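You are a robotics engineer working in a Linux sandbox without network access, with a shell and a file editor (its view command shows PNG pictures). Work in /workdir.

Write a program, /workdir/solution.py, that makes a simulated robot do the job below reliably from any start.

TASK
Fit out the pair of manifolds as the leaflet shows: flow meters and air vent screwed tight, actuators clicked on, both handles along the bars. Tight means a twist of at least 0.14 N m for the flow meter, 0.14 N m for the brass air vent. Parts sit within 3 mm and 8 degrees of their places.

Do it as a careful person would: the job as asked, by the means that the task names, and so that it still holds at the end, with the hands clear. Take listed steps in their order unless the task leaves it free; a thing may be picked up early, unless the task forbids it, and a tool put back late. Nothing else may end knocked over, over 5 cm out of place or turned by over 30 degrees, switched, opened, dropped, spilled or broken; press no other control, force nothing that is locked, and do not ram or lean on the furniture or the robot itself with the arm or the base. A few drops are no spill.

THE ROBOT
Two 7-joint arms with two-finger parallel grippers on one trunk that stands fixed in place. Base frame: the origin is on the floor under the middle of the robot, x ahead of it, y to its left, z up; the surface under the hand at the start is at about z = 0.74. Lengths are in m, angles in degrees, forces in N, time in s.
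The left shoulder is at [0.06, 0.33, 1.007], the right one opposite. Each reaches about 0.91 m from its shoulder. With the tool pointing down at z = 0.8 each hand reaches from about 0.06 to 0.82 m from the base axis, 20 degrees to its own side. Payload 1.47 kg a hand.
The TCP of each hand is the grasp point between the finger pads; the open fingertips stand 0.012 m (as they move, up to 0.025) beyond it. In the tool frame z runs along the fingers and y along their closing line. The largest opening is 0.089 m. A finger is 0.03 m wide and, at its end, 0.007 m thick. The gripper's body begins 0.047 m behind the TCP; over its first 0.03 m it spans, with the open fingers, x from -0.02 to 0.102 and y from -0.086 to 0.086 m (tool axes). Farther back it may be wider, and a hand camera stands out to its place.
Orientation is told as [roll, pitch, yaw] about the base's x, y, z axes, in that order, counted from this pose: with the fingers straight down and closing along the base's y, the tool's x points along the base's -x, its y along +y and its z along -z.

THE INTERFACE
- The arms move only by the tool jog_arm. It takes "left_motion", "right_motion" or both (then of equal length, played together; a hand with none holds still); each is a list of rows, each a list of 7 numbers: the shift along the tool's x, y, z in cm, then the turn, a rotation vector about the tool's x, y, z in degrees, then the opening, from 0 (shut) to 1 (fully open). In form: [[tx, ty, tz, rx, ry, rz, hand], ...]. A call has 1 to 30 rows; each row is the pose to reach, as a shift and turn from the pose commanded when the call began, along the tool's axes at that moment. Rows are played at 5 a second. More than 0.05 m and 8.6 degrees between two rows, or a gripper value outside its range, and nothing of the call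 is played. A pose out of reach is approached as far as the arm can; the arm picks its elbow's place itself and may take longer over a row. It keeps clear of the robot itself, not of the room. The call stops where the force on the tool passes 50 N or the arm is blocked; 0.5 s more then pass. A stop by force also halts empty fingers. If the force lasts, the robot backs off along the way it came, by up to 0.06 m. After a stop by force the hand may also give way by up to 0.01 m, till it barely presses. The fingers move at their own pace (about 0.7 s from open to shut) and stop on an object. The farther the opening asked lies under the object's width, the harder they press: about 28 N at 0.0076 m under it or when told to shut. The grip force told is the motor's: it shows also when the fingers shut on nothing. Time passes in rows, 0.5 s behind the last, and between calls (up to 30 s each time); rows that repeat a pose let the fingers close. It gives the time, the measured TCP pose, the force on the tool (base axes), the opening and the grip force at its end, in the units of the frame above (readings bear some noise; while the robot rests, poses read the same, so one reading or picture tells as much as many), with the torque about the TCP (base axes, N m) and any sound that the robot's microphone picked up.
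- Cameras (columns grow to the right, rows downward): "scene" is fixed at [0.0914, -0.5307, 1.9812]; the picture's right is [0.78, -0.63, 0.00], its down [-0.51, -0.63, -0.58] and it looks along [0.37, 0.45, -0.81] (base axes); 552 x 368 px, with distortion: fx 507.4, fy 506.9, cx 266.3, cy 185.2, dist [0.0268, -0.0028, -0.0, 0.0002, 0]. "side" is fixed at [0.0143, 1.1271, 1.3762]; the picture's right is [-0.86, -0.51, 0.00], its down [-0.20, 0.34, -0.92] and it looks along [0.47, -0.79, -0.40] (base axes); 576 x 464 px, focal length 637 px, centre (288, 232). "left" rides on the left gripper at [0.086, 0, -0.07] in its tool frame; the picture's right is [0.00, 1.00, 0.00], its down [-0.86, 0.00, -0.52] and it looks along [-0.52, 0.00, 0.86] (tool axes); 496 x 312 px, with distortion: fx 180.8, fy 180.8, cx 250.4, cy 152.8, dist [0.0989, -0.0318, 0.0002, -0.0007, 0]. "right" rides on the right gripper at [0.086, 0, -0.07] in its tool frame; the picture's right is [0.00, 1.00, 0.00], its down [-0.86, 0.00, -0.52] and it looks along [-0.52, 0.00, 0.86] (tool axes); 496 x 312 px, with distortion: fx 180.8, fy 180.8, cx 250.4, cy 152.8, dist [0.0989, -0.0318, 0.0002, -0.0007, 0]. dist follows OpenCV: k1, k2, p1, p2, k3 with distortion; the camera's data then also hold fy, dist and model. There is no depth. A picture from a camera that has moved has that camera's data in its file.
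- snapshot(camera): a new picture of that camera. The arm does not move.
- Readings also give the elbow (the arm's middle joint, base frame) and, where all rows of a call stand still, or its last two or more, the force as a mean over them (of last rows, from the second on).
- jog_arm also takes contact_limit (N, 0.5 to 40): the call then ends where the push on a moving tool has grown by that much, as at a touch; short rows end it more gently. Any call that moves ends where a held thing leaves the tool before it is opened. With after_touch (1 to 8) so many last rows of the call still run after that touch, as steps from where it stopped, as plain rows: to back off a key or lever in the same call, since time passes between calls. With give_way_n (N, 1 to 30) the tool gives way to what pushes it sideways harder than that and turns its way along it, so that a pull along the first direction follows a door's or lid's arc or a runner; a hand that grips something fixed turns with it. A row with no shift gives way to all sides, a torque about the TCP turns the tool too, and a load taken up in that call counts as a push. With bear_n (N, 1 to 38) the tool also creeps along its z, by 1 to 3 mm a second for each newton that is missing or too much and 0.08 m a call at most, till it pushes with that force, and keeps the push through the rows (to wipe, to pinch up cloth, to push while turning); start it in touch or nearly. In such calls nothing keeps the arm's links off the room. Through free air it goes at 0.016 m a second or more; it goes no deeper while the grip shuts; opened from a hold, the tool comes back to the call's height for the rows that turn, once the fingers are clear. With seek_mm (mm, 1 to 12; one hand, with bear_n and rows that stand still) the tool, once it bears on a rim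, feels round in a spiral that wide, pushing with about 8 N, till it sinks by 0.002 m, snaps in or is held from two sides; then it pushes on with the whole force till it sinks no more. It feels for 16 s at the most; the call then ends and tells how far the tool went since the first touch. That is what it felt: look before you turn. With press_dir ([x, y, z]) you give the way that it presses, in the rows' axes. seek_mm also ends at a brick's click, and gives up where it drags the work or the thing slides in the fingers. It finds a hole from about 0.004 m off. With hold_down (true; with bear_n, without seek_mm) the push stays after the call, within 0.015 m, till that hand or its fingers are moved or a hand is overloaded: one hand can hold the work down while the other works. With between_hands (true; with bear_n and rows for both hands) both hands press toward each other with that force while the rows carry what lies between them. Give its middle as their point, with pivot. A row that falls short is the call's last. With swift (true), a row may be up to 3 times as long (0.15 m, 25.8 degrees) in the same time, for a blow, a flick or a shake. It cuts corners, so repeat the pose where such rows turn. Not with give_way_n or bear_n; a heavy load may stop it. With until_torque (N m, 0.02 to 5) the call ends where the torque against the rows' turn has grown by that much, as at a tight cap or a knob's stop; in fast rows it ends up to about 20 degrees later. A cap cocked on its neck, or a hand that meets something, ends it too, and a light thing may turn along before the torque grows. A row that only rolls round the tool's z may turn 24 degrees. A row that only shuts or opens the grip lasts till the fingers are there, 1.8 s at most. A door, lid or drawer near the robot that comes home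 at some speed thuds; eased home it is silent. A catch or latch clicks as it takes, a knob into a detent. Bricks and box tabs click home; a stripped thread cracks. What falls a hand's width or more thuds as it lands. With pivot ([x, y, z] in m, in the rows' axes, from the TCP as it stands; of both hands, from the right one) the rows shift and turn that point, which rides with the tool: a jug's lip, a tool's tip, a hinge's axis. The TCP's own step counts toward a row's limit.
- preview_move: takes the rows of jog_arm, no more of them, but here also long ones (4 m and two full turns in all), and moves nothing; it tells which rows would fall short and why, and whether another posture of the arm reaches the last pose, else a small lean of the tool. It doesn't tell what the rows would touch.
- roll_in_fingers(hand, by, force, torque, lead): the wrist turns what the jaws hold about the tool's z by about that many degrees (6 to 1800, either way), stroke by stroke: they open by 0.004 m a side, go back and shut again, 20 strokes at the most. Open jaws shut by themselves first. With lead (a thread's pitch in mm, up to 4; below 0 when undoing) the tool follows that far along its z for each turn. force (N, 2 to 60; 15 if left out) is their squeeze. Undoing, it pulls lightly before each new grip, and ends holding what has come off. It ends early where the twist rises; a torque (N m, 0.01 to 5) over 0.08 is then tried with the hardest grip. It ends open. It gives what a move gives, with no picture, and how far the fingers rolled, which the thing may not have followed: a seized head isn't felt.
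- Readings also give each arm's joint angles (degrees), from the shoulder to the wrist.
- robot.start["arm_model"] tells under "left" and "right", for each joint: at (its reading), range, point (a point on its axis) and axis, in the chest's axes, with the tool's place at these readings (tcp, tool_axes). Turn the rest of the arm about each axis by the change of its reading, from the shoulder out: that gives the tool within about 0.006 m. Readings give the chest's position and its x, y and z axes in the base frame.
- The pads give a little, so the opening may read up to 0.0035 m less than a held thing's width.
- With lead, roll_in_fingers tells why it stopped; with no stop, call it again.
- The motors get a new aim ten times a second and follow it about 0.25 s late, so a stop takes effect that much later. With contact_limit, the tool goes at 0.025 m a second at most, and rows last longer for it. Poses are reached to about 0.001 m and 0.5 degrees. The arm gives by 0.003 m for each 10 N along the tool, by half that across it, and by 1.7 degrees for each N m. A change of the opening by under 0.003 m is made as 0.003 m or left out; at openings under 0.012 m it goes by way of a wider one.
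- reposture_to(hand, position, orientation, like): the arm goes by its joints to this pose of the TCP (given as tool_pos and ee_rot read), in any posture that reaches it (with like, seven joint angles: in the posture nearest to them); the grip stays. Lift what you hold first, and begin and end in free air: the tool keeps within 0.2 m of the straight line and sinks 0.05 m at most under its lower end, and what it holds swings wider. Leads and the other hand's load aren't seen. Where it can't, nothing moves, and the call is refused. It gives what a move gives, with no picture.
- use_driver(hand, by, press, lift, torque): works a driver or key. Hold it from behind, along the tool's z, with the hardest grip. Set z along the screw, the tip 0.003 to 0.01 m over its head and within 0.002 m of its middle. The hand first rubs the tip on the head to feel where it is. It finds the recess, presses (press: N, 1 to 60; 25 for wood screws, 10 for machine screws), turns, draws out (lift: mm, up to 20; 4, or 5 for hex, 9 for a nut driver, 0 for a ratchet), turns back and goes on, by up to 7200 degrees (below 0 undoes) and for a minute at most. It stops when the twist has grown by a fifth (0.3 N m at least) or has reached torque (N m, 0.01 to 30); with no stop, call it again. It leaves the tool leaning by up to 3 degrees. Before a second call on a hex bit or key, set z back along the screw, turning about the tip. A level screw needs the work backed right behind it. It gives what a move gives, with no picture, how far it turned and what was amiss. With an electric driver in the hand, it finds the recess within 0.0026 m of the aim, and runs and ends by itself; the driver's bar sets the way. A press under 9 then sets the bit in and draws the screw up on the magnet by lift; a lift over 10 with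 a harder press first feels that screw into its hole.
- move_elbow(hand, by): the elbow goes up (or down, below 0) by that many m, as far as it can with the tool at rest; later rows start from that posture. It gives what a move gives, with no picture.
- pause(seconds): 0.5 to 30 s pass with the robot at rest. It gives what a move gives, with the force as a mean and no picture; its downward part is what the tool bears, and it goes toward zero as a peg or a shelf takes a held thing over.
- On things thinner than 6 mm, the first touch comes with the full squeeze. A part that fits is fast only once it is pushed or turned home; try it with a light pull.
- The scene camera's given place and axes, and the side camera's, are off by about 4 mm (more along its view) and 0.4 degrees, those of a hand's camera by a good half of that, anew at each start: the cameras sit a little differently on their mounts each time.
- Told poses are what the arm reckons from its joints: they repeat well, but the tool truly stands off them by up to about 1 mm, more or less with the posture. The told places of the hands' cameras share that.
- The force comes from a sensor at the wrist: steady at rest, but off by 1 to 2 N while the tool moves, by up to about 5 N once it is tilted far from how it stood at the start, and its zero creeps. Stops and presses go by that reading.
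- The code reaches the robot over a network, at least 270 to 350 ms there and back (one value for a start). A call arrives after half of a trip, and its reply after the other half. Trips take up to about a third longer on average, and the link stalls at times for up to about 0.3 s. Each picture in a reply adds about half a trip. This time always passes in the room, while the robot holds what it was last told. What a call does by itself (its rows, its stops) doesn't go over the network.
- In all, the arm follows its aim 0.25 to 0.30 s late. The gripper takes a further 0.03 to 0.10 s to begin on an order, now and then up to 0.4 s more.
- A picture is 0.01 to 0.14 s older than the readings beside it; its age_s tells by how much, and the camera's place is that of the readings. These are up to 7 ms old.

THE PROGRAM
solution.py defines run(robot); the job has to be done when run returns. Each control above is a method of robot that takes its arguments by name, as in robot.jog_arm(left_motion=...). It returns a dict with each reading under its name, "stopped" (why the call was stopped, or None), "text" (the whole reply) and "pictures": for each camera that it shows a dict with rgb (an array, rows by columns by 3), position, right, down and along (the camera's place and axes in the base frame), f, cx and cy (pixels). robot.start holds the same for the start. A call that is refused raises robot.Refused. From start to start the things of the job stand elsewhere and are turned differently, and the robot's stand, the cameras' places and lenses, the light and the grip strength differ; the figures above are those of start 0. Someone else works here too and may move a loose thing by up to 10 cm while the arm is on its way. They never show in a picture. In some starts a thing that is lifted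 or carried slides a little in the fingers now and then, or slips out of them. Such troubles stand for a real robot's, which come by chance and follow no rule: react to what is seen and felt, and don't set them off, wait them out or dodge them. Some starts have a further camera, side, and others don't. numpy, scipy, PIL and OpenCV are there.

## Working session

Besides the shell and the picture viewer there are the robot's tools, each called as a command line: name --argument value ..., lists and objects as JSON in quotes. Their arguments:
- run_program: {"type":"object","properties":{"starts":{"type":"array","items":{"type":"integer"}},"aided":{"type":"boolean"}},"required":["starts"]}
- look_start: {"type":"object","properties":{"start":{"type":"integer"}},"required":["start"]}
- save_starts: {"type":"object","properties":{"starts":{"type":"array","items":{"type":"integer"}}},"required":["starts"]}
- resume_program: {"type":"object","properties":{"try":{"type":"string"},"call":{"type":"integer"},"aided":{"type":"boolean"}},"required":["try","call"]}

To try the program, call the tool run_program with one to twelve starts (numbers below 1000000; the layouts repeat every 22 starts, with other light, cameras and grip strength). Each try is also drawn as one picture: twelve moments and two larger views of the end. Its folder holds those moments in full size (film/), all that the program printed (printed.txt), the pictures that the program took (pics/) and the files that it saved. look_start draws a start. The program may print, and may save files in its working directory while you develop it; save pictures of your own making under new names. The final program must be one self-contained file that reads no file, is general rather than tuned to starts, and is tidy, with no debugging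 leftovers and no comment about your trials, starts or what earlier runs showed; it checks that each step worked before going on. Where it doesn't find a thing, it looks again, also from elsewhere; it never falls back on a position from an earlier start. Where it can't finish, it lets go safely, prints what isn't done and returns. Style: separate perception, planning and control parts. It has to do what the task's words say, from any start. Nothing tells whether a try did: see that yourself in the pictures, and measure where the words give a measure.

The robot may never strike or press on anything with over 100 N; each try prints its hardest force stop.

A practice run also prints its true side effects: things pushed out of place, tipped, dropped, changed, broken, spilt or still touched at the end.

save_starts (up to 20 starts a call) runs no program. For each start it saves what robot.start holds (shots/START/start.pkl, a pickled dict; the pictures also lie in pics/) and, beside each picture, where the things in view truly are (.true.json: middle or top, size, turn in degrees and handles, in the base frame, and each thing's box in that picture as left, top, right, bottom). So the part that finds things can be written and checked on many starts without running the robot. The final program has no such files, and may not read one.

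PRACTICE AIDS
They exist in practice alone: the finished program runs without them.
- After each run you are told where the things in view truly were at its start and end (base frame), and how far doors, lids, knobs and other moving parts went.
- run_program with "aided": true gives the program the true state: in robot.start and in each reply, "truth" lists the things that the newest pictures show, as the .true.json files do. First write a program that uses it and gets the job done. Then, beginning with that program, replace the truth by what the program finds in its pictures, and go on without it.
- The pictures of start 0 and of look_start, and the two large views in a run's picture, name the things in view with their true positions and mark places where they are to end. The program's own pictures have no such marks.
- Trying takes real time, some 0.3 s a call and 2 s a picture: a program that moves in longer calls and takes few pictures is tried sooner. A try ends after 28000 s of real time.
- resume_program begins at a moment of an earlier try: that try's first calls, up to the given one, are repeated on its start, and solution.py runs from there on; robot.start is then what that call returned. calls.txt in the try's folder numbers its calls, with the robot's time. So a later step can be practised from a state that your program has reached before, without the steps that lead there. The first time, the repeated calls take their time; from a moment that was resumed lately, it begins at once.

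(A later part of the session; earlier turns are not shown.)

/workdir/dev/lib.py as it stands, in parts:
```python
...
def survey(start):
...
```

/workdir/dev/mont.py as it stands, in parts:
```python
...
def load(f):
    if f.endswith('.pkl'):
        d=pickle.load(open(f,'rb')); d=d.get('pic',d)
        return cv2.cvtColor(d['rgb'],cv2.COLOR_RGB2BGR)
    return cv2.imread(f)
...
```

View /workdir/start0/pics/000_scene.png

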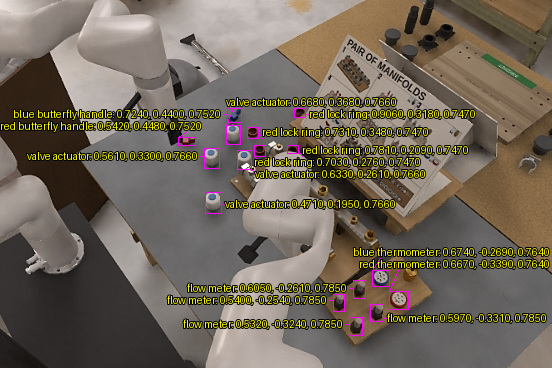

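```bash
cd /workdir; for f in dev/e8.py dev/e9.py dev/e10.py; do echo "== $f"; cat $f; done; for r in 007 008 009; do echo "== $r"; head -c 5000 runs/${r}_start0/printed.txt; done
```

```text
== dev/e8.py
def still(b,h,n,**kw):
    return b.call('jog_arm',**{h+'_motion':[[0,0,0,0,0,0,b.grip[h]]]*n},**kw)
def down(b,h): return [float(x) for x in b.R(h).T@np.array([0,0,-1.0])]
def run(robot):
    b = Rob(robot); h='right'
    # thermometer: press on top, then pull
    T=np.r_[M0[:2]+[0.05,-0.15],0.862]; R=leanR(0,0)
    b.go(h,T+[0,0,0.05],R,g=0.3); settle(b,h,T+[0,0,0.03],R,1); shift(b,h,[0,0,-0.01],n=5,contact_limit=3); slog(b,h,'touch')
    still(b,h,30,bear_n=38,press_dir=down(b,h)); slog(b,h,'bear'); b.call('pause',seconds=0.5); slog(b,h,'pause'); probe(b,h,12,46,0.003); truth(b,'red thermometer',T,h)
    shift(b,h,[0,0,0.05],n=5); slog(b,h,'up'); grip(b,h,0.056); settle(b,h,T+[0,0,0.012],R,2); grip(b,h,0); slog(b,h,'grip')
    for k in range(5): shift(b,h,[0,0,0.001]); slog(b,h,'pull')
    truth(b,'red thermometer',T,h)
    shift(b,h,[0,0,-0.008],n=4,contact_limit=3); grip(b,h,0.056); shift(b,h,[0,0,0.1],n=4)
    # vent
    bl=np.array([0.673,-0.269]); rd=np.array([0.665,-0.339]); u=(rd-bl)/0.07; v=np.array([-u[1],u[0]])
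    d=pick(b,h,(bl+rd)/2+v*0.07,0.78,0.032,0,0); b.shot(h,'vent')
    P=np.r_[M0[:2]+[0.05,-0.21],0.846]; p=P-[0,0,0.7505]+R@d
    b.go(h,[*p[:2],0.98],R); settle(b,h,p+[0,0,0.004],R,2); slog(b,h,'over'); shift(b,h,[0,0,-0.012],n=6,contact_limit=3); slog(b,h,'touch')
    probe(b,h,3)
    for k in range(4): shift(b,h,[0,0,0.002]); slog(b,h,'pull')
    shift(b,h,[0,0,-0.012],n=6,contact_limit=3); slog(b,h,'touch')
    spin(b,h,45,dz=0.001); slog(b,h,'spin')
    for k in range(4): shift(b,h,[0,0,0.002]); slog(b,h,'pull')
    shift(b,h,[0,0,-0.008]); slog(b,h,'back')
    for k in range(3):
        o=b.call('roll_in_fingers',hand=h,by=1500,force=20,torque=0.22,lead=1.8); slog(b,h,'roll'); print(o['text'].split('\n')[-1],b.last['time'])
        if 'tw' in o['text'] or o['stopped']: break
    b.grip[h]=0.5
    grip(b,h,0); slog(b,h,'grip')
    for k in range(8): spin(b,h,2); slog(b,h,'inch')
    grip(b,h,0.045); shift(b,h,[0,0,0.08],n=4); b.shot(h,'vent_end'); home(b,h)
    # actuator
    h='left'
    d=pick(b,h,[0.471,0.195],0.762,0.041,-20,0); R=leanR(-20,0)
    S=np.r_[M0[:2]+[-0.05,0.09],0.817]; p=S-[0,0,0.74]+R@d
    b.go(h,[*p[:2],0.97],R); settle(b,h,p+[0,0,0.022],R,2); slog(b,h,'over'); truth(b,'valve actuator',S,h)
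    shift(b,h,[0,0,-0.025],n=12,contact_limit=3); slog(b,h,'touch'); truth(b,'valve actuator',S,h)
    probe(b,h,18,36,0.0015); truth(b,'valve actuator',S,h)
    b.go(h,b.pos(h)); 
    for k in range(16):
        shift(b,h,[0,0,0.002]); slog(b,h,'pull')
        if b.last[h+'_ft_force'][2]<-6: break
    truth(b,'valve actuator',S,h)
    grip(b,h,0.055); shift(b,h,[0,0,0.08],n=4); b.shot(h,'act_end')
    # ring: press with fingertips
    F=np.r_[M0[:2]+[0.05,0.09],0.870]; R=leanR(-10,0)
    b.go(h,[*F[:2],0.97],R,g=0.027/0.0887); settle(b,h,F+[0,0,0.03],R,2); shift(b,h,[0,0,-0.01],n=5,contact_limit=3); slog(b,h,'touch')
    probe(b,h,14,46,0.003); truth(b,'red lock ring',F,h)
    shift(b,h,[0,0,0.05],n=5); grip(b,h,0.045); settle(b,h,F+[0,0,0.013],R,2); grip(b,h,0); slog(b,h,'grip')
    for k in range(5): shift(b,h,[0,0,0.001]); slog(b,h,'pull')
    truth(b,'red lock ring',F,h)
    shift(b,h,[0,0,-0.008],n=4,contact_limit=3); grip(b,h,0.045); shift(b,h,[0,0,0.1],n=4)
== dev/e9.py
def run(robot):
    b = Rob(robot)
    home(b,'left'); home(b,'right')
    data=[]
    for h,s in (('right',-1),('left',1)):
        P=[(0.56,0.10,1.04,-15,25),(0.62,0.08,0.97,-95,0),(0.62,0.05,0.95,-20,15),(0.62,0.08,0.97,70,0)]
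        P+=[(0.66,0.32,0.96,0,30),(0.52,0.30,0.97,0,25)] if s<0 else [(0.70,0.28,0.99,0,30),(0.70,0.48,0.99,10,30),(0.50,0.48,0.99,15,25),(0.48,0.25,0.99,-5,25)]
        for (x,y,z,az,lean) in P:
            b.go(h,[x,s*y,z],leanR(az*s,lean)); 
            if b.last['stopped']: print(h,x,y,z,b.last['stopped'])
            o=b.call('snapshot',camera=h)
            data.append((h,o['pictures'][h],{k:v for k,v in o.items() if k!='pictures'}))
        home(b,h)
    o=b.call('snapshot',camera='scene')
    pickle.dump((data,o),open('survey.pkl','wb'))
== dev/e10.py
def run(robot):
    b = Rob(robot); h='left'
    home(b,'right'); home(b,h)
    # shelf top with the fingertips, left of the leaflet
    R=leanR(0,35); tip=M0+[0.20,0.212,0.09]; p=tip-R@np.array([-0.0155,0,tipz(0)])
    b.go(h,[0.75,0.33,0.98],R,g=0); b.go(h,p+[0,0.0,0.05],R); settle(b,h,p+[0,0,0.02],R,2); slog(b,h,'over shelf'); print('expected z',p[2])
    shift(b,h,[0,0,-0.035],n=14,contact_limit=3); slog(b,h,'shelf'); shift(b,h,[0,0,0.06],n=3)
    b.go(h,[0.72,0.2,1.0],leanR(0,60))
    # leaflet face with the fingertips
    R=leanR(0,60); tip=M0+[0.2275,0.1,0.24]; p=tip-R@np.array([0.0155,0,tipz(0)])
    b.go(h,p-[0.05,0,0],R); settle(b,h,p-[0.02,0,0],R,2); slog(b,h,'before leaf'); print('expected x',p[0])
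    shift(b,h,[0.035,0,0],n=14,contact_limit=3); slog(b,h,'leaflet'); b.shot('side','leaf'); shift(b,h,[-0.1,0,0],n=4)
    # the camera's extent: touch the table with it
    for lean in (-40,-55):
        R=leanR(150,lean) if 0 else leanR(0,lean)
        b.go(h,[0.40,0.50,0.92],leanR(0,0)); b.go(h,[0.36,0.55,0.90],R); settle(b,h,[0.36,0.55,0.85],R,1); slog(b,h,'cam')
        shift(b,h,[0,0,-0.1],n=25,contact_limit=3); slog(b,h,'cam %d'%lean); b.shot('side','cam%d'%-lean); shift(b,h,[0,0,0.1],n=4)
    home(b,h)
== 007
above          n5 t11 p [ 531.  -323.9  837.1] r [-0.2, 28.1, -179.8] F [0.2, -0.1, -0.5] T [0.01, -0.01, 0.01] o 0.0452 g 0.1 | None | right joints allow a turn about the tool's z of: [230.0, -230.0]
at             n7 t16 p [ 532.7 -323.8  792.4] r [0.0, 28.5, 180.0] F [-0.9, 0.6, 10.3] T [0.11, 0.09, 0.02] o 0.0456 g 1.1 | None | right joints allow a turn about the tool's z of: [250.0, -260.0]
grip           n8 t17 p [ 532.8 -322.3  793.7] r [0.1, 28.3, -179.8] F [-2.7, 3.0, 12.8] T [0.16, 0.08, 0.02] o 0.0308 g 28.5 | None | right joints allow a turn about the tool's z of: [250.0, -260.0]
lift           n10 t19 p [ 530.9 -325.   816.3] r [0.4, 27.8, -179.9] F [0.1, -0.3, -1.1] T [0.03, -0.02, 0.03] o 0.0308 g 27.4 | None | right joints allow a turn about the tool's z of: [230.0, -240.0]
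over           n15 t29 p [704.8 115.5 885.4] r [-0.1, 28.1, -145.2] F [-1.0, -2.2, -0.4] T [-0.05, 0.03, 0.01] o 0.0308 g 27.7 | None | right joints allow a turn about the tool's z of: [190.0, -200.0]
   truth {'name': 'flow meter', 'centre': [0.705, 0.116, 0.877], 'yaw': -32.0, 'tilt': 0, 'foot_top_z': [0.842, 0.911]}
down           n18 t32 p [704.4 115.2 884.3] r [-0.1, 28.1, -145.1] F [-2.3, -2.7, 0.5] T [-0.09, 0.04, 0.0] o 0.0308 g 27.7 | stopped in row 2 (right hand): the force on the tool changed by as much as was asked; the commanded pose now lies on the row's line, as far along as the tool got | right joints allow a turn about the tool's z of: [190.0, -200.0] stopped in row 2 (right hand): the force on the tool changed by as much as was asked; the commanded pose now lies on the row's line, as far along as the tool got
pause          n19 t33 p [704.4 115.2 884.3] r [0.0, 28.0, -145.1] F [-3.5, -4.8, 1.0] T [-0.09, 0.06, 0.03] o 0.0308 g 27.6 | None | 
   truth {'name': 'flow meter', 'centre': [0.705, 0.115, 0.876], 'yaw': -33.0, 'tilt': 0, 'foot_top_z': [0.841, 0.91]}
press          n22 t36 p [704.5 115.2 884.3] r [-0.1, 27.9, -145.1] F [-4.1, -5.0, 2.0] T [-0.13, 0.1, 0.02] o 0.0308 g 27.5 | None | right joints allow a turn about the tool's z of: [190.0, -200.0]
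spin10         n23 t37 p [704.3 115.3 884.3] r [-0.2, 28.1, -155.1] F [-3.2, -3.2, 1.0] T [-0.16, 0.09, 0.04] o 0.0308 g 27.6 | None | right joints allow a turn about the tool's z of: [180.0, -210.0]
spin10         n24 t38 p [704.2 115.5 884.2] r [-0.1, 28.1, -164.9] F [-2.8, -3.5, 1.7] T [-0.12, 0.1, 0.04] o 0.0308 g 28.2 | None | right joints allow a turn about the tool's z of: [160.0, -220.0]
spin10         n25 t39 p [704.2 115.7 884.1] r [-0.2, 28.1, -175.1] F [-3.1, -3.3, 1.4] T [-0.16, 0.13, 0.03] o 0.0308 g 27.7 | None | right joints allow a turn about the tool's z of: [150.0, -230.0]
spin10         n26 t41 p [704.4 116.  884.3] r [-0.2, 27.9, 174.8] F [-1.6, -2.8, 1.4] T [-0.18, 0.16, 0.02] o 0.0308 g 28.6 | None | right joints allow a turn about the tool's z of: [130.0, -240.0]
   truth {'name': 'flow meter', 'centre': [0.705, 0.115, 0.876], 'yaw': -73.0, 'tilt': 0, 'foot_top_z': [0.841, 0.91]}
open           n28 t43 p [704.3 116.1 884.3] r [-0.2, 28.0, 174.7] F [0.1, -0.2, -0.2] T [0.02, 0.0, 0.03] o 0.0337 g 0.0 | None | right joints allow a turn about the tool's z of: [130.0, -240.0]
back           n30 t47 p [704.3 115.9 884. ] r [0.1, 27.7, -119.9] F [-0.4, 0.4, -0.2] T [-0.06, -0.06, -0.03] o 0.0337 g 0.1 | None | right joints allow a turn about the tool's z of: [220.0, -160.0]
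   truth {'name': 'flow meter', 'centre': [0.705, 0.115, 0.876], 'yaw': -72.0, 'tilt': 0, 'foot_top_z': [0.841, 0.91]}
grip           n32 t49 p [705.1 115.5 884.4] r [0.2, 27.8, -119.9] F [1.5, -0.9, -0.1] T [-0.05, -0.04, 0.0] o 0.0304 g 27.6 | None | right joints allow a turn about the tool's z of: [220.0, -160.0]
spin           n33 t52 p [704.8 115.9 884.1] r [0.0, 27.9, 175.3] F [3.6, 0.6, 0.0] T [-0.04, -0.04, 0.03] o 0.0304 g 27.9 | None | right joints allow a turn about the tool's z of: [130.0, -240.0]
open           n34 t53 p [704.5 115.8 883.7] r [-0.3, 27.5, 175.2] F [0.0, 0.0, -0.6] T [-0.01, -0.04, 0.02] o 0.034 g 0.1 | None | right joints allow a turn about the tool's z of: [130.0, -240.0]
back           n36 t57 p [705.1 115.7 883.8] r [-0.2, 28.0, -120.2] F [-0.1, -0.1, 0.0] T [0.0, -0.01, 0.01] o 0.034 g 0.0 | None | right joints allow a turn about the tool's z of: [220.0, -160.0]
   truth {'name': 'flow meter', 'centre': [0.705, 0.115, 0.875], 'yaw': -137.0, 'tilt': 0, 'foot_top_z': [0.841, 0.91]}
grip           n38 t59 p [705.3 115.3 883.7] r [-0.1, 28.0, -120.2] F [0.4, -0.4, 0.1] T [-0.04, -0.06, -0.02] o 0.0296 g 28.1 | None | right joints allow a turn about the tool's z of: [220.0, -160.0]
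spin           n39 t61 p [705.  115.7 883.4] r [-0.3, 28.0, 174.3] F [2.8, 2.9, -0.2] T [-0.03, 0.03, 0.03] o 0.0296 g 28.7 | None | right joints allow a turn about the tool's z of: [130.0, -240.0]
open           n40 t63 p [705.  115.6 883.3] r [-0.3, 28.0, 174.3] F [0.2, 0.1, -0.4] T [-0.02, -0.01, 0.01] o 0.0343 g 0.0 | None | right joints allow a turn about t== 008
at             n3 t191 p [704.9 115.1 886.6] r [0.0, 27.6, 165.0] F [-0.1, -0.2, -0.5] T [0.03, -0.07, 0.04] o 0.0343 g 0.0 | None | 
stroke         n4 t197 p [704.3 116.5 885.8] r [0.2, 27.6, 165.0] F [-3.0, -1.7, 0.0] T [0.22, 0.23, 0.04] o 0.0248 g 27.5 | None | 
stroke         n5 t204 p [704.9 116.1 886.8] r [0.1, 28.1, 164.8] F [5.0, 3.7, 2.0] T [-0.15, 0.01, 0.02] o 0.0248 g 27.9 | None | 
stroke         n6 t211 p [705.1 116.  886.6] r [0.0, 27.7, 164.7] F [-2.3, -1.1, 1.9] T [0.2, -0.12, 0.05] o 0.0248 g 27.9 | None | 
stroke         n7 t217 p [704.3 115.7 885.7] r [0.0, 27.6, -138.3] F [-1.1, -0.1, 0.5] T [-0.06, -0.05, -0.22] o 0.0248 g 27.7 | stopped in row 19 (right hand): the torque grew by the amount asked; the commanded pose is now the measured one | stopped in row 19 (right hand): the torque grew by the amount asked; the commanded pose is now the measured one
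time: 217.0
left_tool_pos: [0.4198, 0.4204, 1.03]
left_ee_rot: [0.0, 0.0, 180.0]
left_ft_force: [0.0, 0.5, 0.1]
left_wrist_torque: [-0.06, -0.01, 0.0]
left_opening: 0.0887
left_grasp_force: 0.0
left_joint angles: [-12.0, -20.9, -1.7, 127.3, -0.6, 73.6, -13.5]
left_elbow: [0.0049, 0.3199, 1.2991]
right_tool_pos: [0.7043, 0.1157, 0.8857]
right_ee_rot: [0.0, 27.6, -138.3]
right_ft_force: [-1.1, -0.1, 0.5]
right_wrist_torque: [-0.06, -0.05, -0.22]
right_opening: 0.0248
right_grasp_force: 27.7
right_joint angles: [60.7, 62.8, -52.1, 61.1, 62.0, 51.0, -33.8]
right_elbow: [0.2311, -0.1101, 1.1119]
right joints allow a turn about the tool's z of: [210.0, -150.0]
chest position: [0.0, 0.0001, 1.0069]
chest axes: [[1.0, 0.0001, 0.0001], [-0.0001, 1.0, -0.0001], [-0.0001, 0.0001, 1.0]]
stopped in row 19 (right hand): the torque grew by the amount asked; the commanded pose is now the measured one
pause          n8 t218 p [704.3 115.7 885.7] r [0.0, 27.6, -138.3] F [-0.6, 0.3, 0.1] T [-0.01, -0.03, -0.22] o 0.0248 g 27.6 | None | 
   truth {'name': 'flow meter', 'centre': [0.705, 0.115, 0.87], 'yaw': 154.0, 'tilt': 0, 'foot_top_z': [0.835, 0.904]}
open           n10 t220 p [704.3 115.7 885.6] r [0.0, 27.6, -138.3] F [-0.1, 0.0, 0.1] T [-0.02, -0.02, 0.01] o 0.0325 g 0.0 | None | 
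   truth {'name': 'flow meter', 'centre': [0.705, 0.115, 0.87], 'yaw': 154.0, 'tilt': 0, 'foot_top_z': [0.835, 0.904]}
back           n13 t223 p [705.  115.9 882.3] r [-0.4, 28.0, -120.5] F [-0.2, 0.1, 0.1] T [-0.04, -0.03, 0.0] o 0.0325 g 0.0 | None | 
grip           n14 t224 p [705.3 115.8 882.6] r [-0.4, 28.0, -120.5] F [0.9, -0.2, 0.3] T [-0.02, -0.03, -0.02] o 0.0272 g 27.9 | None | 
inch           n15 t226 p [705.3 115.8 882.6] r [-0.4, 28.0, -121.2] F [0.7, -0.8, 0.3] T [0.02, 0.02, 0.28] o 0.0272 g 28.0 | None | 
inch           n16 t227 p [705.3 115.8 882.6] r [-0.4, 28.0, -121.8] F [1.1, -0.1, 0.1] T [-0.01, -0.01, 0.26] o 0.0272 g 27.6 | None | 
inch           n17 t228 p [705.3 115.8 882.6] r [-0.4, 28.0, -122.9] F [1.4, -0.4, -0.1] T [0.01, 0.01, 0.27] o 0.0272 g 27.4 | None | 
inch           n18 t229 p [705.3 115.8 882.5] r [-0.4, 28.0, -124.0] F [1.0, -0.6, -0.1] T [0.0, -0.03, 0.26] o 0.0272 g 27.8 | None | 
   truth {'name': 'flow meter', 'centre': [0.705, 0.115, 0.87], 'yaw': 150.0, 'tilt': 0, 'foot_top_z': [0.835, 0.904]}
inch           n20 t231 p [705.3 115.8 882.5] r [-0.4, 28.1, -124.9] F [0.3, -0.4, 0.1] T [0.03, -0.04, 0.26] o 0.0272 g 27.5 | None | 
inch           n21 t232 p [705.3 115.8 882.5] r [-0.4, 28.1, -126.1] F [0.5, -0.3, 0.3] T [0.02, -0.01, 0.25] o 0.0272 g 28.6 | None | 
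inch           n22 t233 p [705.2 115.8 882.5] r [-0.4, 28.1, -126.8] F [0.7, -0.1, 0.3] T [-0.02, -0.03, 0.3] o 0.0272 g 28.2 | None | 
inch           n23 t234 p [705.3 115.9 882.5] r [-0.4, 28.1, -127.4] F [1.4, -0.4, 0.3] T [0.0, -0.02, 0.52] o 0.0272 g 28.5 | None | 
   truth {'name': 'flow meter', 'centre': [0.705, 0.115, 0.87], 'yaw': 148.0, 'tilt': 0, 'foot_top_z': [0.835, 0.904]}
inch           n25 t236 p [705.6 116.  882.8] r [-0.6, 28.2, -130.6] F [2.2, -0.1, 0.3] T [0.1, 0.0, 0.49] o 0.0272 g 28.0 | None | 
inch           n26 t237 p [705.4 116.  883.1] r [-0.2, 28.0, -133.4] F [1.4, -0.1, 0.6] T [0.01, 0.0, 0.48] o 0.0275 g 27.3 | None | 
inch           n27 t238 p [705.1 116.2 885.1] r [0.0, 28.4, -136.5] F [0.1, 0.1, 3.6] T [-0.01, 0.06, 0.41] o 0.0245 g 27.9 | None | 
inch           n28 t239 p [705.1 116.2 885.1] r [0.0, 28.6, -139.2] F [1.0, -0.1, 3.5] T [0.04, -0.05, 0.54] o 0.0248 g 28.0 | None | 
   truth {'name': 'flow meter', 'centre': [0.705, 0.115, 0.87], 'yaw': 148.0, 'tilt': 0, 'foot_top_z': [0.835, 0.904]}
inch           n30 t241 p [705.4 116.4 885. ] r [0.0, 28.5, -142.3] F [2.5, 0.4, 2.1] T [-0.07, -0.12, 0.48] o 0.0248 g 28.0 | None | 
inch           n31 t242 p [704.9 116.1 885. ] r [0.1, 28.6, -145.5] F [1.7, -0.3, 2.5] T [0.01, -0.01, 0.45] o 0.0248 g 27.8 | None | 
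inch           n32 t243 p [704.9 116.1 885. ] r [0.1, 28.2, -148.5] F [-0.1, -0.9, 3.0] T [-0.02, 0.02, 0.43] o 0.0248 g 27.6 | None | 
inch           n33 t244 p [705.1 116.2 885. ] r== 009
at             n3 t191 p [704.9 115.1 886.6] r [0.0, 27.6, 165.0] F [-0.1, -0.2, -0.5] T [0.03, -0.07, 0.04] o 0.0343 g 0.0 | None | 
stroke         n4 t196 p [704.6 116.3 888. ] r [0.0, 27.6, 164.9] F [-1.1, -0.6, 2.1] T [0.01, 0.03, 0.01] o 0.0245 g 27.9 | None | 
stroke         n5 t203 p [704.5 116.1 887. ] r [0.1, 28.1, 165.2] F [2.5, 4.2, 2.0] T [-0.11, 0.0, 0.01] o 0.0248 g 27.6 | None | 
stroke         n6 t210 p [704.7 116.2 886. ] r [-0.1, 27.9, 165.0] F [4.1, 3.5, 0.3] T [0.06, -0.06, 0.04] o 0.0245 g 27.9 | None | 
   truth {'name': 'flow meter', 'centre': [0.705, 0.115, 0.87], 'yaw': -142.0, 'tilt': 0, 'foot_top_z': [0.835, 0.904]}
open           n8 t212 p [704.7 116.2 885.9] r [-0.1, 27.9, 165.0] F [0.0, 0.2, -0.2] T [-0.02, -0.02, 0.01] o 0.0325 g 0.2 | None | 
back           n10 t216 p [705.5 115.6 884. ] r [-0.2, 27.8, -110.2] F [-0.2, 0.0, 0.4] T [-0.03, -0.03, 0.0] o 0.0325 g 0.0 | None | 
grip           n11 t218 p [704.7 115.5 884.6] r [-0.1, 28.1, -110.1] F [-2.5, -0.4, 0.5] T [0.03, 0.02, 0.04] o 0.0245 g 28.1 | None | 
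inch           n12 t219 p [704.7 115.4 884.6] r [-0.2, 28.1, -113.2] F [-2.4, 1.2, -0.1] T [-0.02, -0.06, 0.03] o 0.0245 g 28.4 | None | 
inch           n13 t220 p [704.7 115.5 884.6] r [-0.2, 28.1, -115.9] F [-2.3, 1.4, 0.3] T [-0.02, -0.01, 0.02] o 0.0245 g 28.0 | None | 
inch           n14 t221 p [704.7 115.5 884.6] r [-0.2, 28.1, -119.0] F [-3.0, 1.2, 0.1] T [-0.04, -0.05, 0.03] o 0.0245 g 28.6 | None | 
inch           n15 t222 p [704.7 115.5 884.5] r [-0.2, 28.1, -122.3] F [-3.0, 1.1, -0.3] T [0.0, -0.04, 0.02] o 0.0245 g 27.2 | None | 
   truth {'name': 'flow meter', 'centre': [0.705, 0.115, 0.87], 'yaw': -155.0, 'tilt': 0, 'foot_top_z': [0.835, 0.904]}
inch           n17 t224 p [704.7 115.5 884.5] r [-0.2, 28.1, -125.1] F [-2.8, 1.6, 0.2] T [-0.01, 0.0, 0.04] o 0.0245 g 28.4 | None | 
inch           n18 t225 p [704.6 115.5 884.5] r [-0.2, 28.1, -128.0] F [-3.0, 1.1, 0.3] T [0.0, -0.02, 0.04] o 0.0245 g 28.2 | None | 
inch           n19 t226 p [704.6 115.5 884.5] r [-0.2, 28.1, -130.9] F [-3.0, 1.8, -0.1] T [-0.01, -0.05, 0.04] o 0.0245 g 28.1 | None | 
inch           n20 t227 p [704.6 115.5 884.4] r [-0.2, 28.1, -134.1] F [-2.8, 1.3, -0.1] T [-0.03, 0.02, 0.04] o 0.0245 g 28.6 | None | 
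   truth {'name': 'flow meter', 'centre': [0.705, 0.115, 0.87], 'yaw': -167.0, 'tilt': 0, 'foot_top_z': [0.835, 0.904]}
inch           n22 t229 p [704.6 115.6 884.4] r [-0.2, 28.1, -137.0] F [-2.9, 1.7, 0.2] T [-0.02, -0.02, 0.06] o 0.0245 g 27.9 | None | 
inch           n23 t230 p [704.5 115.6 884.4] r [-0.2, 28.1, -140.1] F [-3.2, 1.4, -0.3] T [0.01, -0.03, 0.03] o 0.0245 g 28.3 | None | 
inch           n24 t231 p [704.5 115.6 884.4] r [-0.2, 28.1, -143.2] F [-3.1, 1.5, -0.1] T [-0.01, -0.05, 0.05] o 0.0245 g 27.8 | None | 
inch           n25 t232 p [704.5 115.6 884.4] r [-0.2, 28.1, -146.0] F [-3.1, 1.7, 0.0] T [0.01, -0.04, 0.04] o 0.0245 g 28.1 | None | 
   truth {'name': 'flow meter', 'centre': [0.705, 0.115, 0.87], 'yaw': -179.0, 'tilt': 0, 'foot_top_z': [0.835, 0.904]}
inch           n27 t233 p [704.5 115.6 884.3] r [-0.2, 28.1, -149.2] F [-3.2, 1.4, -0.1] T [-0.01, -0.05, 0.03] o 0.0245 g 27.4 | None | 
inch           n28 t234 p [704.5 115.7 884.3] r [-0.2, 28.1, -152.1] F [-3.2, 1.7, -0.2] T [-0.03, -0.05, 0.03] o 0.0245 g 28.2 | None | 
inch           n29 t236 p [704.5 115.7 884.3] r [-0.2, 28.1, -155.1] F [-3.6, 1.4, -0.1] T [0.0, -0.06, 0.07] o 0.0245 g 27.7 | None | 
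inch           n30 t237 p [704.4 115.7 884.2] r [-0.2, 28.0, -158.0] F [-3.8, 1.1, 0.0] T [0.0, -0.02, 0.12] o 0.0245 g 27.7 | None | 
   truth {'name': 'flow meter', 'centre': [0.705, 0.115, 0.87], 'yaw': 169.0, 'tilt': 0, 'foot_top_z': [0.835, 0.904]}
inch           n32 t238 p [704.4 115.7 884.2] r [-0.2, 28.0, -161.0] F [-3.6, 0.9, -0.1] T [-0.01, -0.01, 0.12] o 0.0245 g 27.9 | None | 
inch           n33 t239 p [704.4 115.8 884.2] r [-0.2, 28.0, -163.9] F [-3.3, 0.6, 0.0] T [0.02, 0.01, 0.16] o 0.0245 g 27.9 | None | 
inch           n34 t241 p [704.4 115.8 884.2] r [-0.2, 28.0, -166.9] F [-4.0, 0.4, 0.0] T [0.07, -0.01, 0.21] o 0.0245 g 27.7 | None | 
inch           n35 t242 p [704.4 115.8 884.1] r [-0.2, 28.0, -169.9] F [-3.9, 0.3, 0.0] T [0.01, -0.03, 0.21] o 0.0245 g 28.1 | None | 
   truth {'name': 'flow meter', 'centre': [0.705, 0.115, 0.87], 'yaw': 157.0, 'tilt': 0, 'foot_top_z': [0.835, 0.904]}
inch           n37 t243 p [704.4 115.8 884.1] r [-0.2, 28.0, -172.8] F [-4.5, 0.1, -0.1] T [0.06, -0.02, 0.28] o 0.0245 g 27.4 | None | 
inch           n38 t244 p [704.4 115.8 884.1] r [-0.2, 28.0, -175.8] F [-4.4, 0.1, -0.1] T [0.04, -0.02, 0.24] o 0.0245 g 28.2 | None | 
inch           n39 t245 p [704.3 115.9 884.1] r [-0.2, 28.0, -179.0] F [-4.2, 0.0, -0.1] T [0.03, 0.0, 0.3] o 0.0245 g 28.0 | None | 
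inch           n40 t246 p [704.7 115.9 884.1] r [-0.2, 28.0, 178.6] F [-3.5, -0.3, 0.0] T [0.04, 0.02, 0.51] o 0.0245 g 27.6 | None | 
   truth {'name': 'flow meter', 'centre': [0.705, 0.115, 0.87], 'yaw':
```

```bash
cd /workdir; python - <<'E'
import pickle,glob
d,o=pickle.load(open('runs/012_start22/survey.pkl','rb'))
h,p,r=d[0]
print({k:(v if k!='rgb' else v.shape) for k,v in p.items()})
print({k:v for k,v in r.items() if k not in('pictures','arm_model','truth')})
print(r['truth'][:3])
print(type(o))
E
cat runs/012_start22/calls.txt | head -20; cat runs/012_start22/solution.py | tail -40
```

```text
{'position': array([ 0.6058, -0.087 ,  1.1382]), 'right': array([ 0.2627, -0.9649,  0.0038]), 'down': array([-0.9594, -0.2609,  0.1072]), 'along': array([-0.1025, -0.0318, -0.9943]), 'f': 180.8, 'cx': 250.4, 'cy': 152.8, 'fy': 180.8, 'dist': array([ 0.0989, -0.0318,  0.0002, -0.0007,  0.    ]), 'model': 'radial', 'age_s': 0.027, 'rgb': (312, 496, 3)}
{'stopped': None, 'text': 'taken', 'taken': ''}
[{'name': 'red lock ring', 'centre': [0.703, 0.276, 0.747], 'size': [0.032, 0.032, 0.015], 'yaw': -96.0, 'tilt': 0, 'foot_top_z': [0.74, 0.755]}, {'name': 'red lock ring', 'centre': [0.731, 0.348, 0.747], 'size': [0.032, 0.032, 0.015], 'yaw': -91.0, 'tilt': 0, 'foot_top_z': [0.74, 0.755]}, {'name': 'red lock ring', 'centre': [0.781, 0.209, 0.747], 'size': [0.032, 0.032, 0.015], 'yaw': -95.0, 'tilt': 0, 'foot_top_z': [0.74, 0.755]}]
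<class 'dict'>
1 3.4 s reposture_to
2 6.9 s reposture_to
3 10.4 s jog_arm
4 10.8 s snapshot
5 15.1 s jog_arm
6 15.6 s snapshot
7 18.9 s jog_arm
8 19.3 s snapshot
9 23.2 s jog_arm
10 23.6 s snapshot
11 27.8 s jog_arm
12 28.2 s snapshot
13 30.3 s jog_arm
14 30.6 s snapshot
15 32.8 s reposture_to
16 36.3 s jog_arm
17 36.8 s snapshot
18 40.3 s jog_arm
19 40.7 s snapshot
20 44.8 s jog_arm
def grip(b,h,w,n=1):
    b.grip[h]=min(1,w/0.0887)
    return b.call('jog_arm',**{h+'_motion':[[0,0,0,0,0,0,b.grip[h]]]*n})
def shift(b,h,d,n=1,hold=0,**kw):
    d=b.R(h).T@np.array(d)*100
    rows=[[float(x) for x in (*(d*k/n),0,0,0,b.grip[h])] for k in range(1,n+1)]
    return b.call('jog_arm',**{h+'_motion':rows+[rows[-1]]*hold},**kw)
M0=np.array([0.6548,0.0256,0.74])
def slog(b,h,tag=''):
    L=b.last; t=L.get('text','')
    extra=[l for l in t.split('\n') if not (l.startswith('left_') or l.startswith('right_') or l.startswith('chest') or l.startswith('time') or 'joints allow' in l)]
    print('%-8s n%d'%(tag,b.n),np.round(np.array(L[h+'_tool_pos'])*1000,1),'F',L[h+'_ft_force'],'T',L[h+'_wrist_torque'],'o',L[h+'_opening'],' '.join(extra)[:200])
def pick(b,h,xy,zlow,w,az,lean,off=0.0):
    """lowest pad corner at zlow; returns tcp - (xy,0)"""
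    R=leanR(az,lean); c,s=np.cos(np.radians(lean)),np.sin(np.radians(lean))
    fw=np.array([np.cos(np.radians(az)),np.sin(np.radians(az)),0])
    p=np.r_[xy,zlow+tipz(w)*c+0.015*s]-fw*off
    b.go(h,[*p[:2],0.93],R,g=(w+0.016)/0.0887); b.go(h,p+[0,0,0.04],R); settle(b,h,p+[0,0,0.04],R,1); b.go(h,p,R,step=0.01,contact_limit=8); slog(b,h,'at')
    grip(b,h,0); slog(b,h,'grip'); d=R.T@(b.pos(h)-np.r_[xy,0])
    shift(b,h,[0,0,0.04],n=3); b.go(h,[*p[:2],0.97],R); slog(b,h,'lift')
    return d
def probe(b,h,n,fmax=38,dz=0.001):
    for k in range(n):
        shift(b,h,[0,0,-dz]); slog(b,h,'step')
        if b.last[h+'_ft_force'][2]>fmax: break
def run(robot):
    b = Rob(robot)
    home(b,'left'); home(b,'right')
    data=[]
    for h,s in (('right',-1),('left',1)):
        P=[(0.56,0.10,1.04,-15,25),(0.62,0.08,0.97,-95,0),(0.62,0.05,0.95,-20,15),(0.62,0.08,0.97,70,0)]
        P+=[(0.66,0.32,0.96,0,30),(0.52,0.30,0.97,0,25)] if s<0 else [(0.70,0.28,0.99,0,30),(0.70,0.48,0.99,10,30),(0.50,0.48,0.99,15,25),(0.48,0.25,0.99,-5,25)]
        for (x,y,z,az,lean) in P:
            b.go(h,[x,s*y,z],leanR(az*s,lean)); 
            if b.last['stopped']: print(h,x,y,z,b.last['stopped'])
            o=b.call('snapshot',camera=h)
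            data.append((h,o['pictures'][h],{k:v for k,v in o.items() if k!='pictures'}))
        home(b,h)
    o=b.call('snapshot',camera='scene')
    pickle.dump((data,o),open('survey.pkl','wb'))
```

```bash
cd /workdir; cut -c1-200 runs/010_start0/printed.txt | head -90
```

```text
at       n6 [731.4 347.8 769. ] F [0.5, 0.0, 0.1] T [0.0, 0.06, -0.02] o 0.0488 
grip     n7 [731.7 347.  769.6] F [0.6, 0.1, 0.1] T [-0.03, 0.09, -0.03] o 0.0325 
lift     n9 [731.5 347.7 970.2] F [0.8, 0.0, -0.3] T [-0.01, 0.1, -0.03] o 0.0325 
over     n13 [705.4 114.5 937. ] F [0.4, 0.0, -0.1] T [-0.01, 0.05, -0.03] o 0.0325 
final z would be 0.8832999999999998
   truth {'name': 'red lock ring', 'centre': [0.705, 0.115, 0.916], 'yaw': -51.0, 'tilt': 0, 'foot_top_z': [0.909, 0.924]}
touch    n16 [705.3 114.5 883.9] F [0.3, 0.0, 0.3] T [0.01, 0.04, -0.01] o 0.0325 stopped in row 15 (left hand): the force on the tool changed by as much as was asked; the commanded pose now lies on t
   truth {'name': 'red lock ring', 'centre': [0.705, 0.115, 0.863], 'yaw': -51.0, 'tilt': 0, 'foot_top_z': [0.855, 0.87]}
step     n18 [705.3 114.5 883.8] F [-0.2, 0.2, 1.8] T [0.02, 0.05, -0.01] o 0.0325 
step     n19 [705.3 114.6 883.8] F [-0.9, 0.6, 3.4] T [-0.01, 0.03, -0.02] o 0.0325 
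step     n20 [705.3 114.6 883.8] F [-1.6, 0.7, 4.7] T [0.01, 0.06, -0.01] o 0.0325 
step     n21 [705.3 114.6 883.8] F [-2.1, 1.0, 5.9] T [-0.01, 0.08, -0.03] o 0.0325 
step     n22 [705.3 114.6 883.8] F [-3.0, 1.2, 7.0] T [0.01, 0.1, -0.02] o 0.0325 
step     n23 [705.3 114.6 883.8] F [-3.7, 1.5, 8.3] T [0.01, 0.13, -0.02] o 0.0325 
step     n24 [705.3 114.6 883.8] F [-4.3, 1.7, 9.7] T [0.03, 0.16, -0.02] o 0.0325 
step     n25 [705.3 114.6 883.8] F [-5.0, 1.9, 10.8] T [0.05, 0.19, -0.01] o 0.0325 
step     n26 [705.3 114.6 883.8] F [-5.6, 2.3, 11.9] T [0.03, 0.23, -0.01] o 0.0325 
step     n27 [705.3 114.6 883.8] F [-6.4, 2.3, 13.2] T [0.07, 0.25, 0.0] o 0.0325 
step     n28 [705.3 114.6 883.8] F [-4.6, 1.5, 13.7] T [0.05, 0.27, 0.0] o 0.0325 
step     n29 [705.3 114.6 883.8] F [-5.2, 1.7, 14.9] T [0.07, 0.3, 0.01] o 0.0325 
step     n30 [705.3 114.6 883.8] F [-6.0, 2.0, 16.2] T [0.07, 0.31, 0.01] o 0.0325 
step     n31 [705.3 114.6 883.8] F [-6.7, 2.1, 17.3] T [0.1, 0.33, 0.02] o 0.0325 
step     n32 [705.3 114.6 883.7] F [-8.0, 2.6, 19.7] T [0.11, 0.39, 0.02] o 0.0325 
step     n33 [705.3 114.7 883.7] F [-8.9, 2.9, 21.0] T [0.11, 0.37, 0.02] o 0.0325 
step     n34 [705.3 114.7 883.7] F [-9.7, 3.1, 22.1] T [0.13, 0.38, 0.02] o 0.0325 
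step     n35 [705.3 114.7 883.7] F [-10.2, 3.5, 23.5] T [0.1, 0.41, 0.01] o 0.0325 
step     n36 [705.3 114.7 883.7] F [-11.4, 3.6, 24.7] T [0.21, 0.33, 0.0] o 0.0325 
step     n37 [705.3 114.7 883.7] F [-12.0, 3.7, 26.0] T [0.23, 0.37, 0.01] o 0.0325 
step     n38 [705.3 114.7 883.7] F [-11.5, 4.7, 27.0] T [0.18, 0.38, -0.02] o 0.0325 
step     n39 [705.3 114.8 883.7] F [-12.3, 4.9, 28.1] T [0.18, 0.38, -0.02] o 0.0325 
step     n40 [705.3 114.8 883.6] F [-13.2, 5.0, 29.3] T [0.19, 0.36, -0.02] o 0.0325 
step     n41 [705.3 114.8 883.6] F [-14.0, 5.5, 30.7] T [0.16, 0.39, -0.03] o 0.0325 
step     n42 [705.4 114.8 883.5] F [-14.4, 5.6, 31.6] T [0.15, 0.39, -0.04] o 0.0325 
step     n43 [707.3 114.3 870. ] F [1.9, 0.2, 13.7] T [-0.03, 0.22, 0.0] o 0.032 
step     n44 [707.3 114.3 870. ] F [-1.1, 0.3, 16.1] T [0.01, 0.2, -0.01] o 0.032 
step     n45 [707.3 114.3 870. ] F [-1.8, 0.7, 17.3] T [0.0, 0.24, -0.02] o 0.032 
step     n46 [707.3 114.3 870. ] F [-2.5, 0.8, 18.6] T [0.03, 0.27, -0.03] o 0.032 
step     n47 [707.3 114.2 870. ] F [-3.3, 1.1, 19.8] T [0.04, 0.29, -0.03] o 0.032 
   truth {'name': 'red lock ring', 'centre': [0.705, 0.115, 0.863], 'yaw': -50.0, 'tilt': 0, 'foot_top_z': [0.855, 0.87]}
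pull     n51 [707.5 114.2 869.9] F [-3.9, 1.6, 18.4] T [-0.16, 0.05, -0.06] o 0.032 
pull     n52 [707.5 114.1 869.9] F [-2.6, 1.2, 15.8] T [-0.19, 0.0, -0.04] o 0.032 
pull     n53 [707.5 114.2 869.9] F [-0.9, 0.6, 13.2] T [-0.18, -0.03, -0.02] o 0.032 
pull     n54 [707.5 114.2 869.9] F [0.9, 0.0, 10.7] T [-0.17, -0.03, -0.01] o 0.032 
pull     n55 [707.5 114.1 869.9] F [2.4, -0.7, 8.3] T [-0.1, -0.04, 0.01] o 0.032 
pull     n56 [706.8 114.4 870. ] F [2.7, -0.6, 6.6] T [-0.1, -0.01, 0.01] o 0.032 
pull     n57 [706.5 114.5 870. ] F [3.8, -0.6, 4.4] T [-0.08, -0.03, -0.02] o 0.032 
pull     n58 [706.5 114.6 870.1] F [5.6, -1.1, 2.0] T [-0.08, -0.03, -0.05] o 0.032 
   truth {'name': 'red lock ring', 'centre': [0.704, 0.115, 0.863], 'yaw': -50.0, 'tilt': 1, 'foot_top_z': [0.855, 0.871]}
   truth {'name': 'red lock ring', 'centre': [0.704, 0.115, 0.863], 'yaw': -50.0, 'tilt': 0, 'foot_top_z': [0.855, 0.87]}
at       n68 [561.1 330.4 785.2] F [0.2, 0.1, 0.5] T [0.0, 0.0, 0.01] o 0.0571 
grip     n69 [561.1 330.4 785.1] F [0.2, 0.1, 0.4] T [0.0, 0.01, 0.0] o 0.0 
lift     n71 [560.  330.1 970.3] F [0.2, -0.1, 0.4] T [0.03, 0.02, 0.01] o 0.0 
over     n75 [604.3 116.1 881.7] F [-0.1, 0.1, 0.1] T [0.0, -0.03, 0.0] o 0.0 
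final z would be 0.8620999999999999
   truth {'name': 'valve actuator', 'centre': [0.633, 0.261, 0.766], 'yaw': -73.0, 'tilt': 0, 'foot_top_z': [0.74, 0.792]}
touch    n78 [605.  116.2 860.2] F [0.1, 0.3, 0.6] T [-0.01, 0.01, 0.01] o 0.0 stopped in row 15 (left hand): the force on the tool changed by as much as was asked; the commanded pose now lies on the 
   truth {'name': 'valve actuator', 'centre': [0.633, 0.261, 0.766], 'yaw': -73.0, 'tilt': 0, 'foot_top_z': [0.74, 0.792]}
step     n80 [605.2 116.1 860.2] F [-0.1, 0.2, 2.1] T [0.01, -0.01, 0.01] o 0.0 
step     n81 [605.2 116.1 860.2] F [-0.7, 0.6, 4.3] T [0.01, 0.05, 0.0] o 0.0 
step     n82 [605.2 116.1 860.2] F [-1.7, 1.0, 6.1] T [0.03, 0.05, 0.01] o 0.0 
step     n83 [605.2 116.1 860.2] F [-2.7, 1.4, 7.6] T [0.03, 0.06, 0.01] o 0.0 
step     n84 [605.2 116.1 860.2] F [-3.5, 1.7, 9.2] T [0.03, 0.09, 0.01] o 0.0 
step     n85 [605.2 116.1 860.2] F [-4.3, 2.1, 10.8] T [0.04, 0.11, 0.0] o 0.0 
step     n86 [605.2 116.1 860.2] F [-5.0, 2.4, 12.3] T [0.05, 0.15, 0.01] o 0.0 
step     n87 [605.2 116.1 860.2] F [-5.9, 2.7, 13.8] T [0.08, 0.15, 0.0] o 0.0 
step     n88 [605.1 116.1 860.2] F [-6.7, 3.2, 15.5] T [0.06, 0.19, 0.01] o 0.0 
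step     n89 [605.1 116.1 860.2] F [-7.7, 3.5, 17.1] T [0.08, 0.21, 0.0] o 0.0 
step     n90 [605.1 116.1 860.2] F [-8.6, 3.9, 18.8] T [0.09, 0.21, 0.01] o 0.0 
step     n91 [605.1 116.1 860.2] F [-9.7, 4.3, 20.2] T [0.1, 0.23, 0.01] o 0.0 
step     n92 [605.1 116.1 860.1] F [-10.3, 4.7, 21.8] T [0.1, 0.27, 0.0] o 0.0 
step     n93 [605.1 116.1 860.1] F [-11.1, 5.0, 23.2] T [0.1, 0.28, 0.02] o 0.0 
step     n94 [605.1 116.1 860.1] F [-12.0, 5.3, 24.9] T [0.12, 0.3, 0.0] o 0.0 
step     n95 [605.1 116.1 860.1] F [-13.0, 5.6, 26.4] T [0.15, 0.31, 0.0] o 0.0 
step     n96 [605.1 116.1 860.1] F [-13.7, 6.0, 28.2] T [0.15, 0.36, 0.01] o 0.0 
step     n97 [605.  116.1 860.1] F [-14.6, 6.4, 29.6] T [0.15, 0.37, 0.0] o 0.0 
step     n98 [605.  116.1 860.1] F [-15.4, 6.8, 31.3] T [0.15, 0.41, 0.0] o 0.0 
step     n99 [605.  116.1 860.1] F [-16.4, 7.0, 32.8] T [0.18, 0.4, 0.0] o 0.0 
step     n100 [605.  116.1 860.1] F [-17.3, 7.6, 34.3] T [0.17, 0.43, 0.01] o 0.0 
step     n101 [605.  116.1 860.1] F [-18.0, 7.8, 35.8] T [0.19, 0.45, 0.0] o 0.0 
step     n102 [605.  116.1 860.1] F [-18.9, 8.2, 37.6] T [0.19, 0.49, 0.01] o 0.0 
step     n103 [605.  116.1 860.1] F [-19.8, 8.6, 39.1] T [0.19, 0.5, 0.0] o 0.0 
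   truth {'name': 'valve actuator', 'centre': [0.633, 0.261, 0.766], 'yaw': -73.0, 'tilt': 0, 'foot_top_z': [0.74, 0.792]}
pull     n107 [605.2 116.  860.1] F [-18.2, 7.8, 36.1] T [0.19, 0.45, -0.01] o 0.0 
pull     n108 [605.2 116.  860.1] F [-16.4, 7.0, 33.0] T [0.19, 0.4, 0.0] o 0.0 
pull     n109 [605.2 116.  860.1] F [-14.5, 6.3, 29.7] T [0.17, 0.39, -0.01] o 0.0 
pull     n110 [605.2 116.  860.1] F [-12.8, 5.5, 26.5] T [0.15, 0.33, 0.0] o 0.0 
pull     n111 [605.2 116.  860.1] F [-11.3, 4.9, 23.7] T [0.13, 0.29, 0.01] o 0.0 
pull     n112 [605.2 116.  860.2] F [-9.7, 4.2, 20.4] T [0.12, 0.24, 0.01] o 0.0 
pull     n113 [605.2 116.  860.2] F [-8.2, 3.6, 17.4] T [0.08, 0.19, 0.01] o 0.0 
pull     n114 [605.2 116.  860.2] F [-6.2, 2.9, 14.1] T [0.06, 0.17, 0.0] o 0.0 
```

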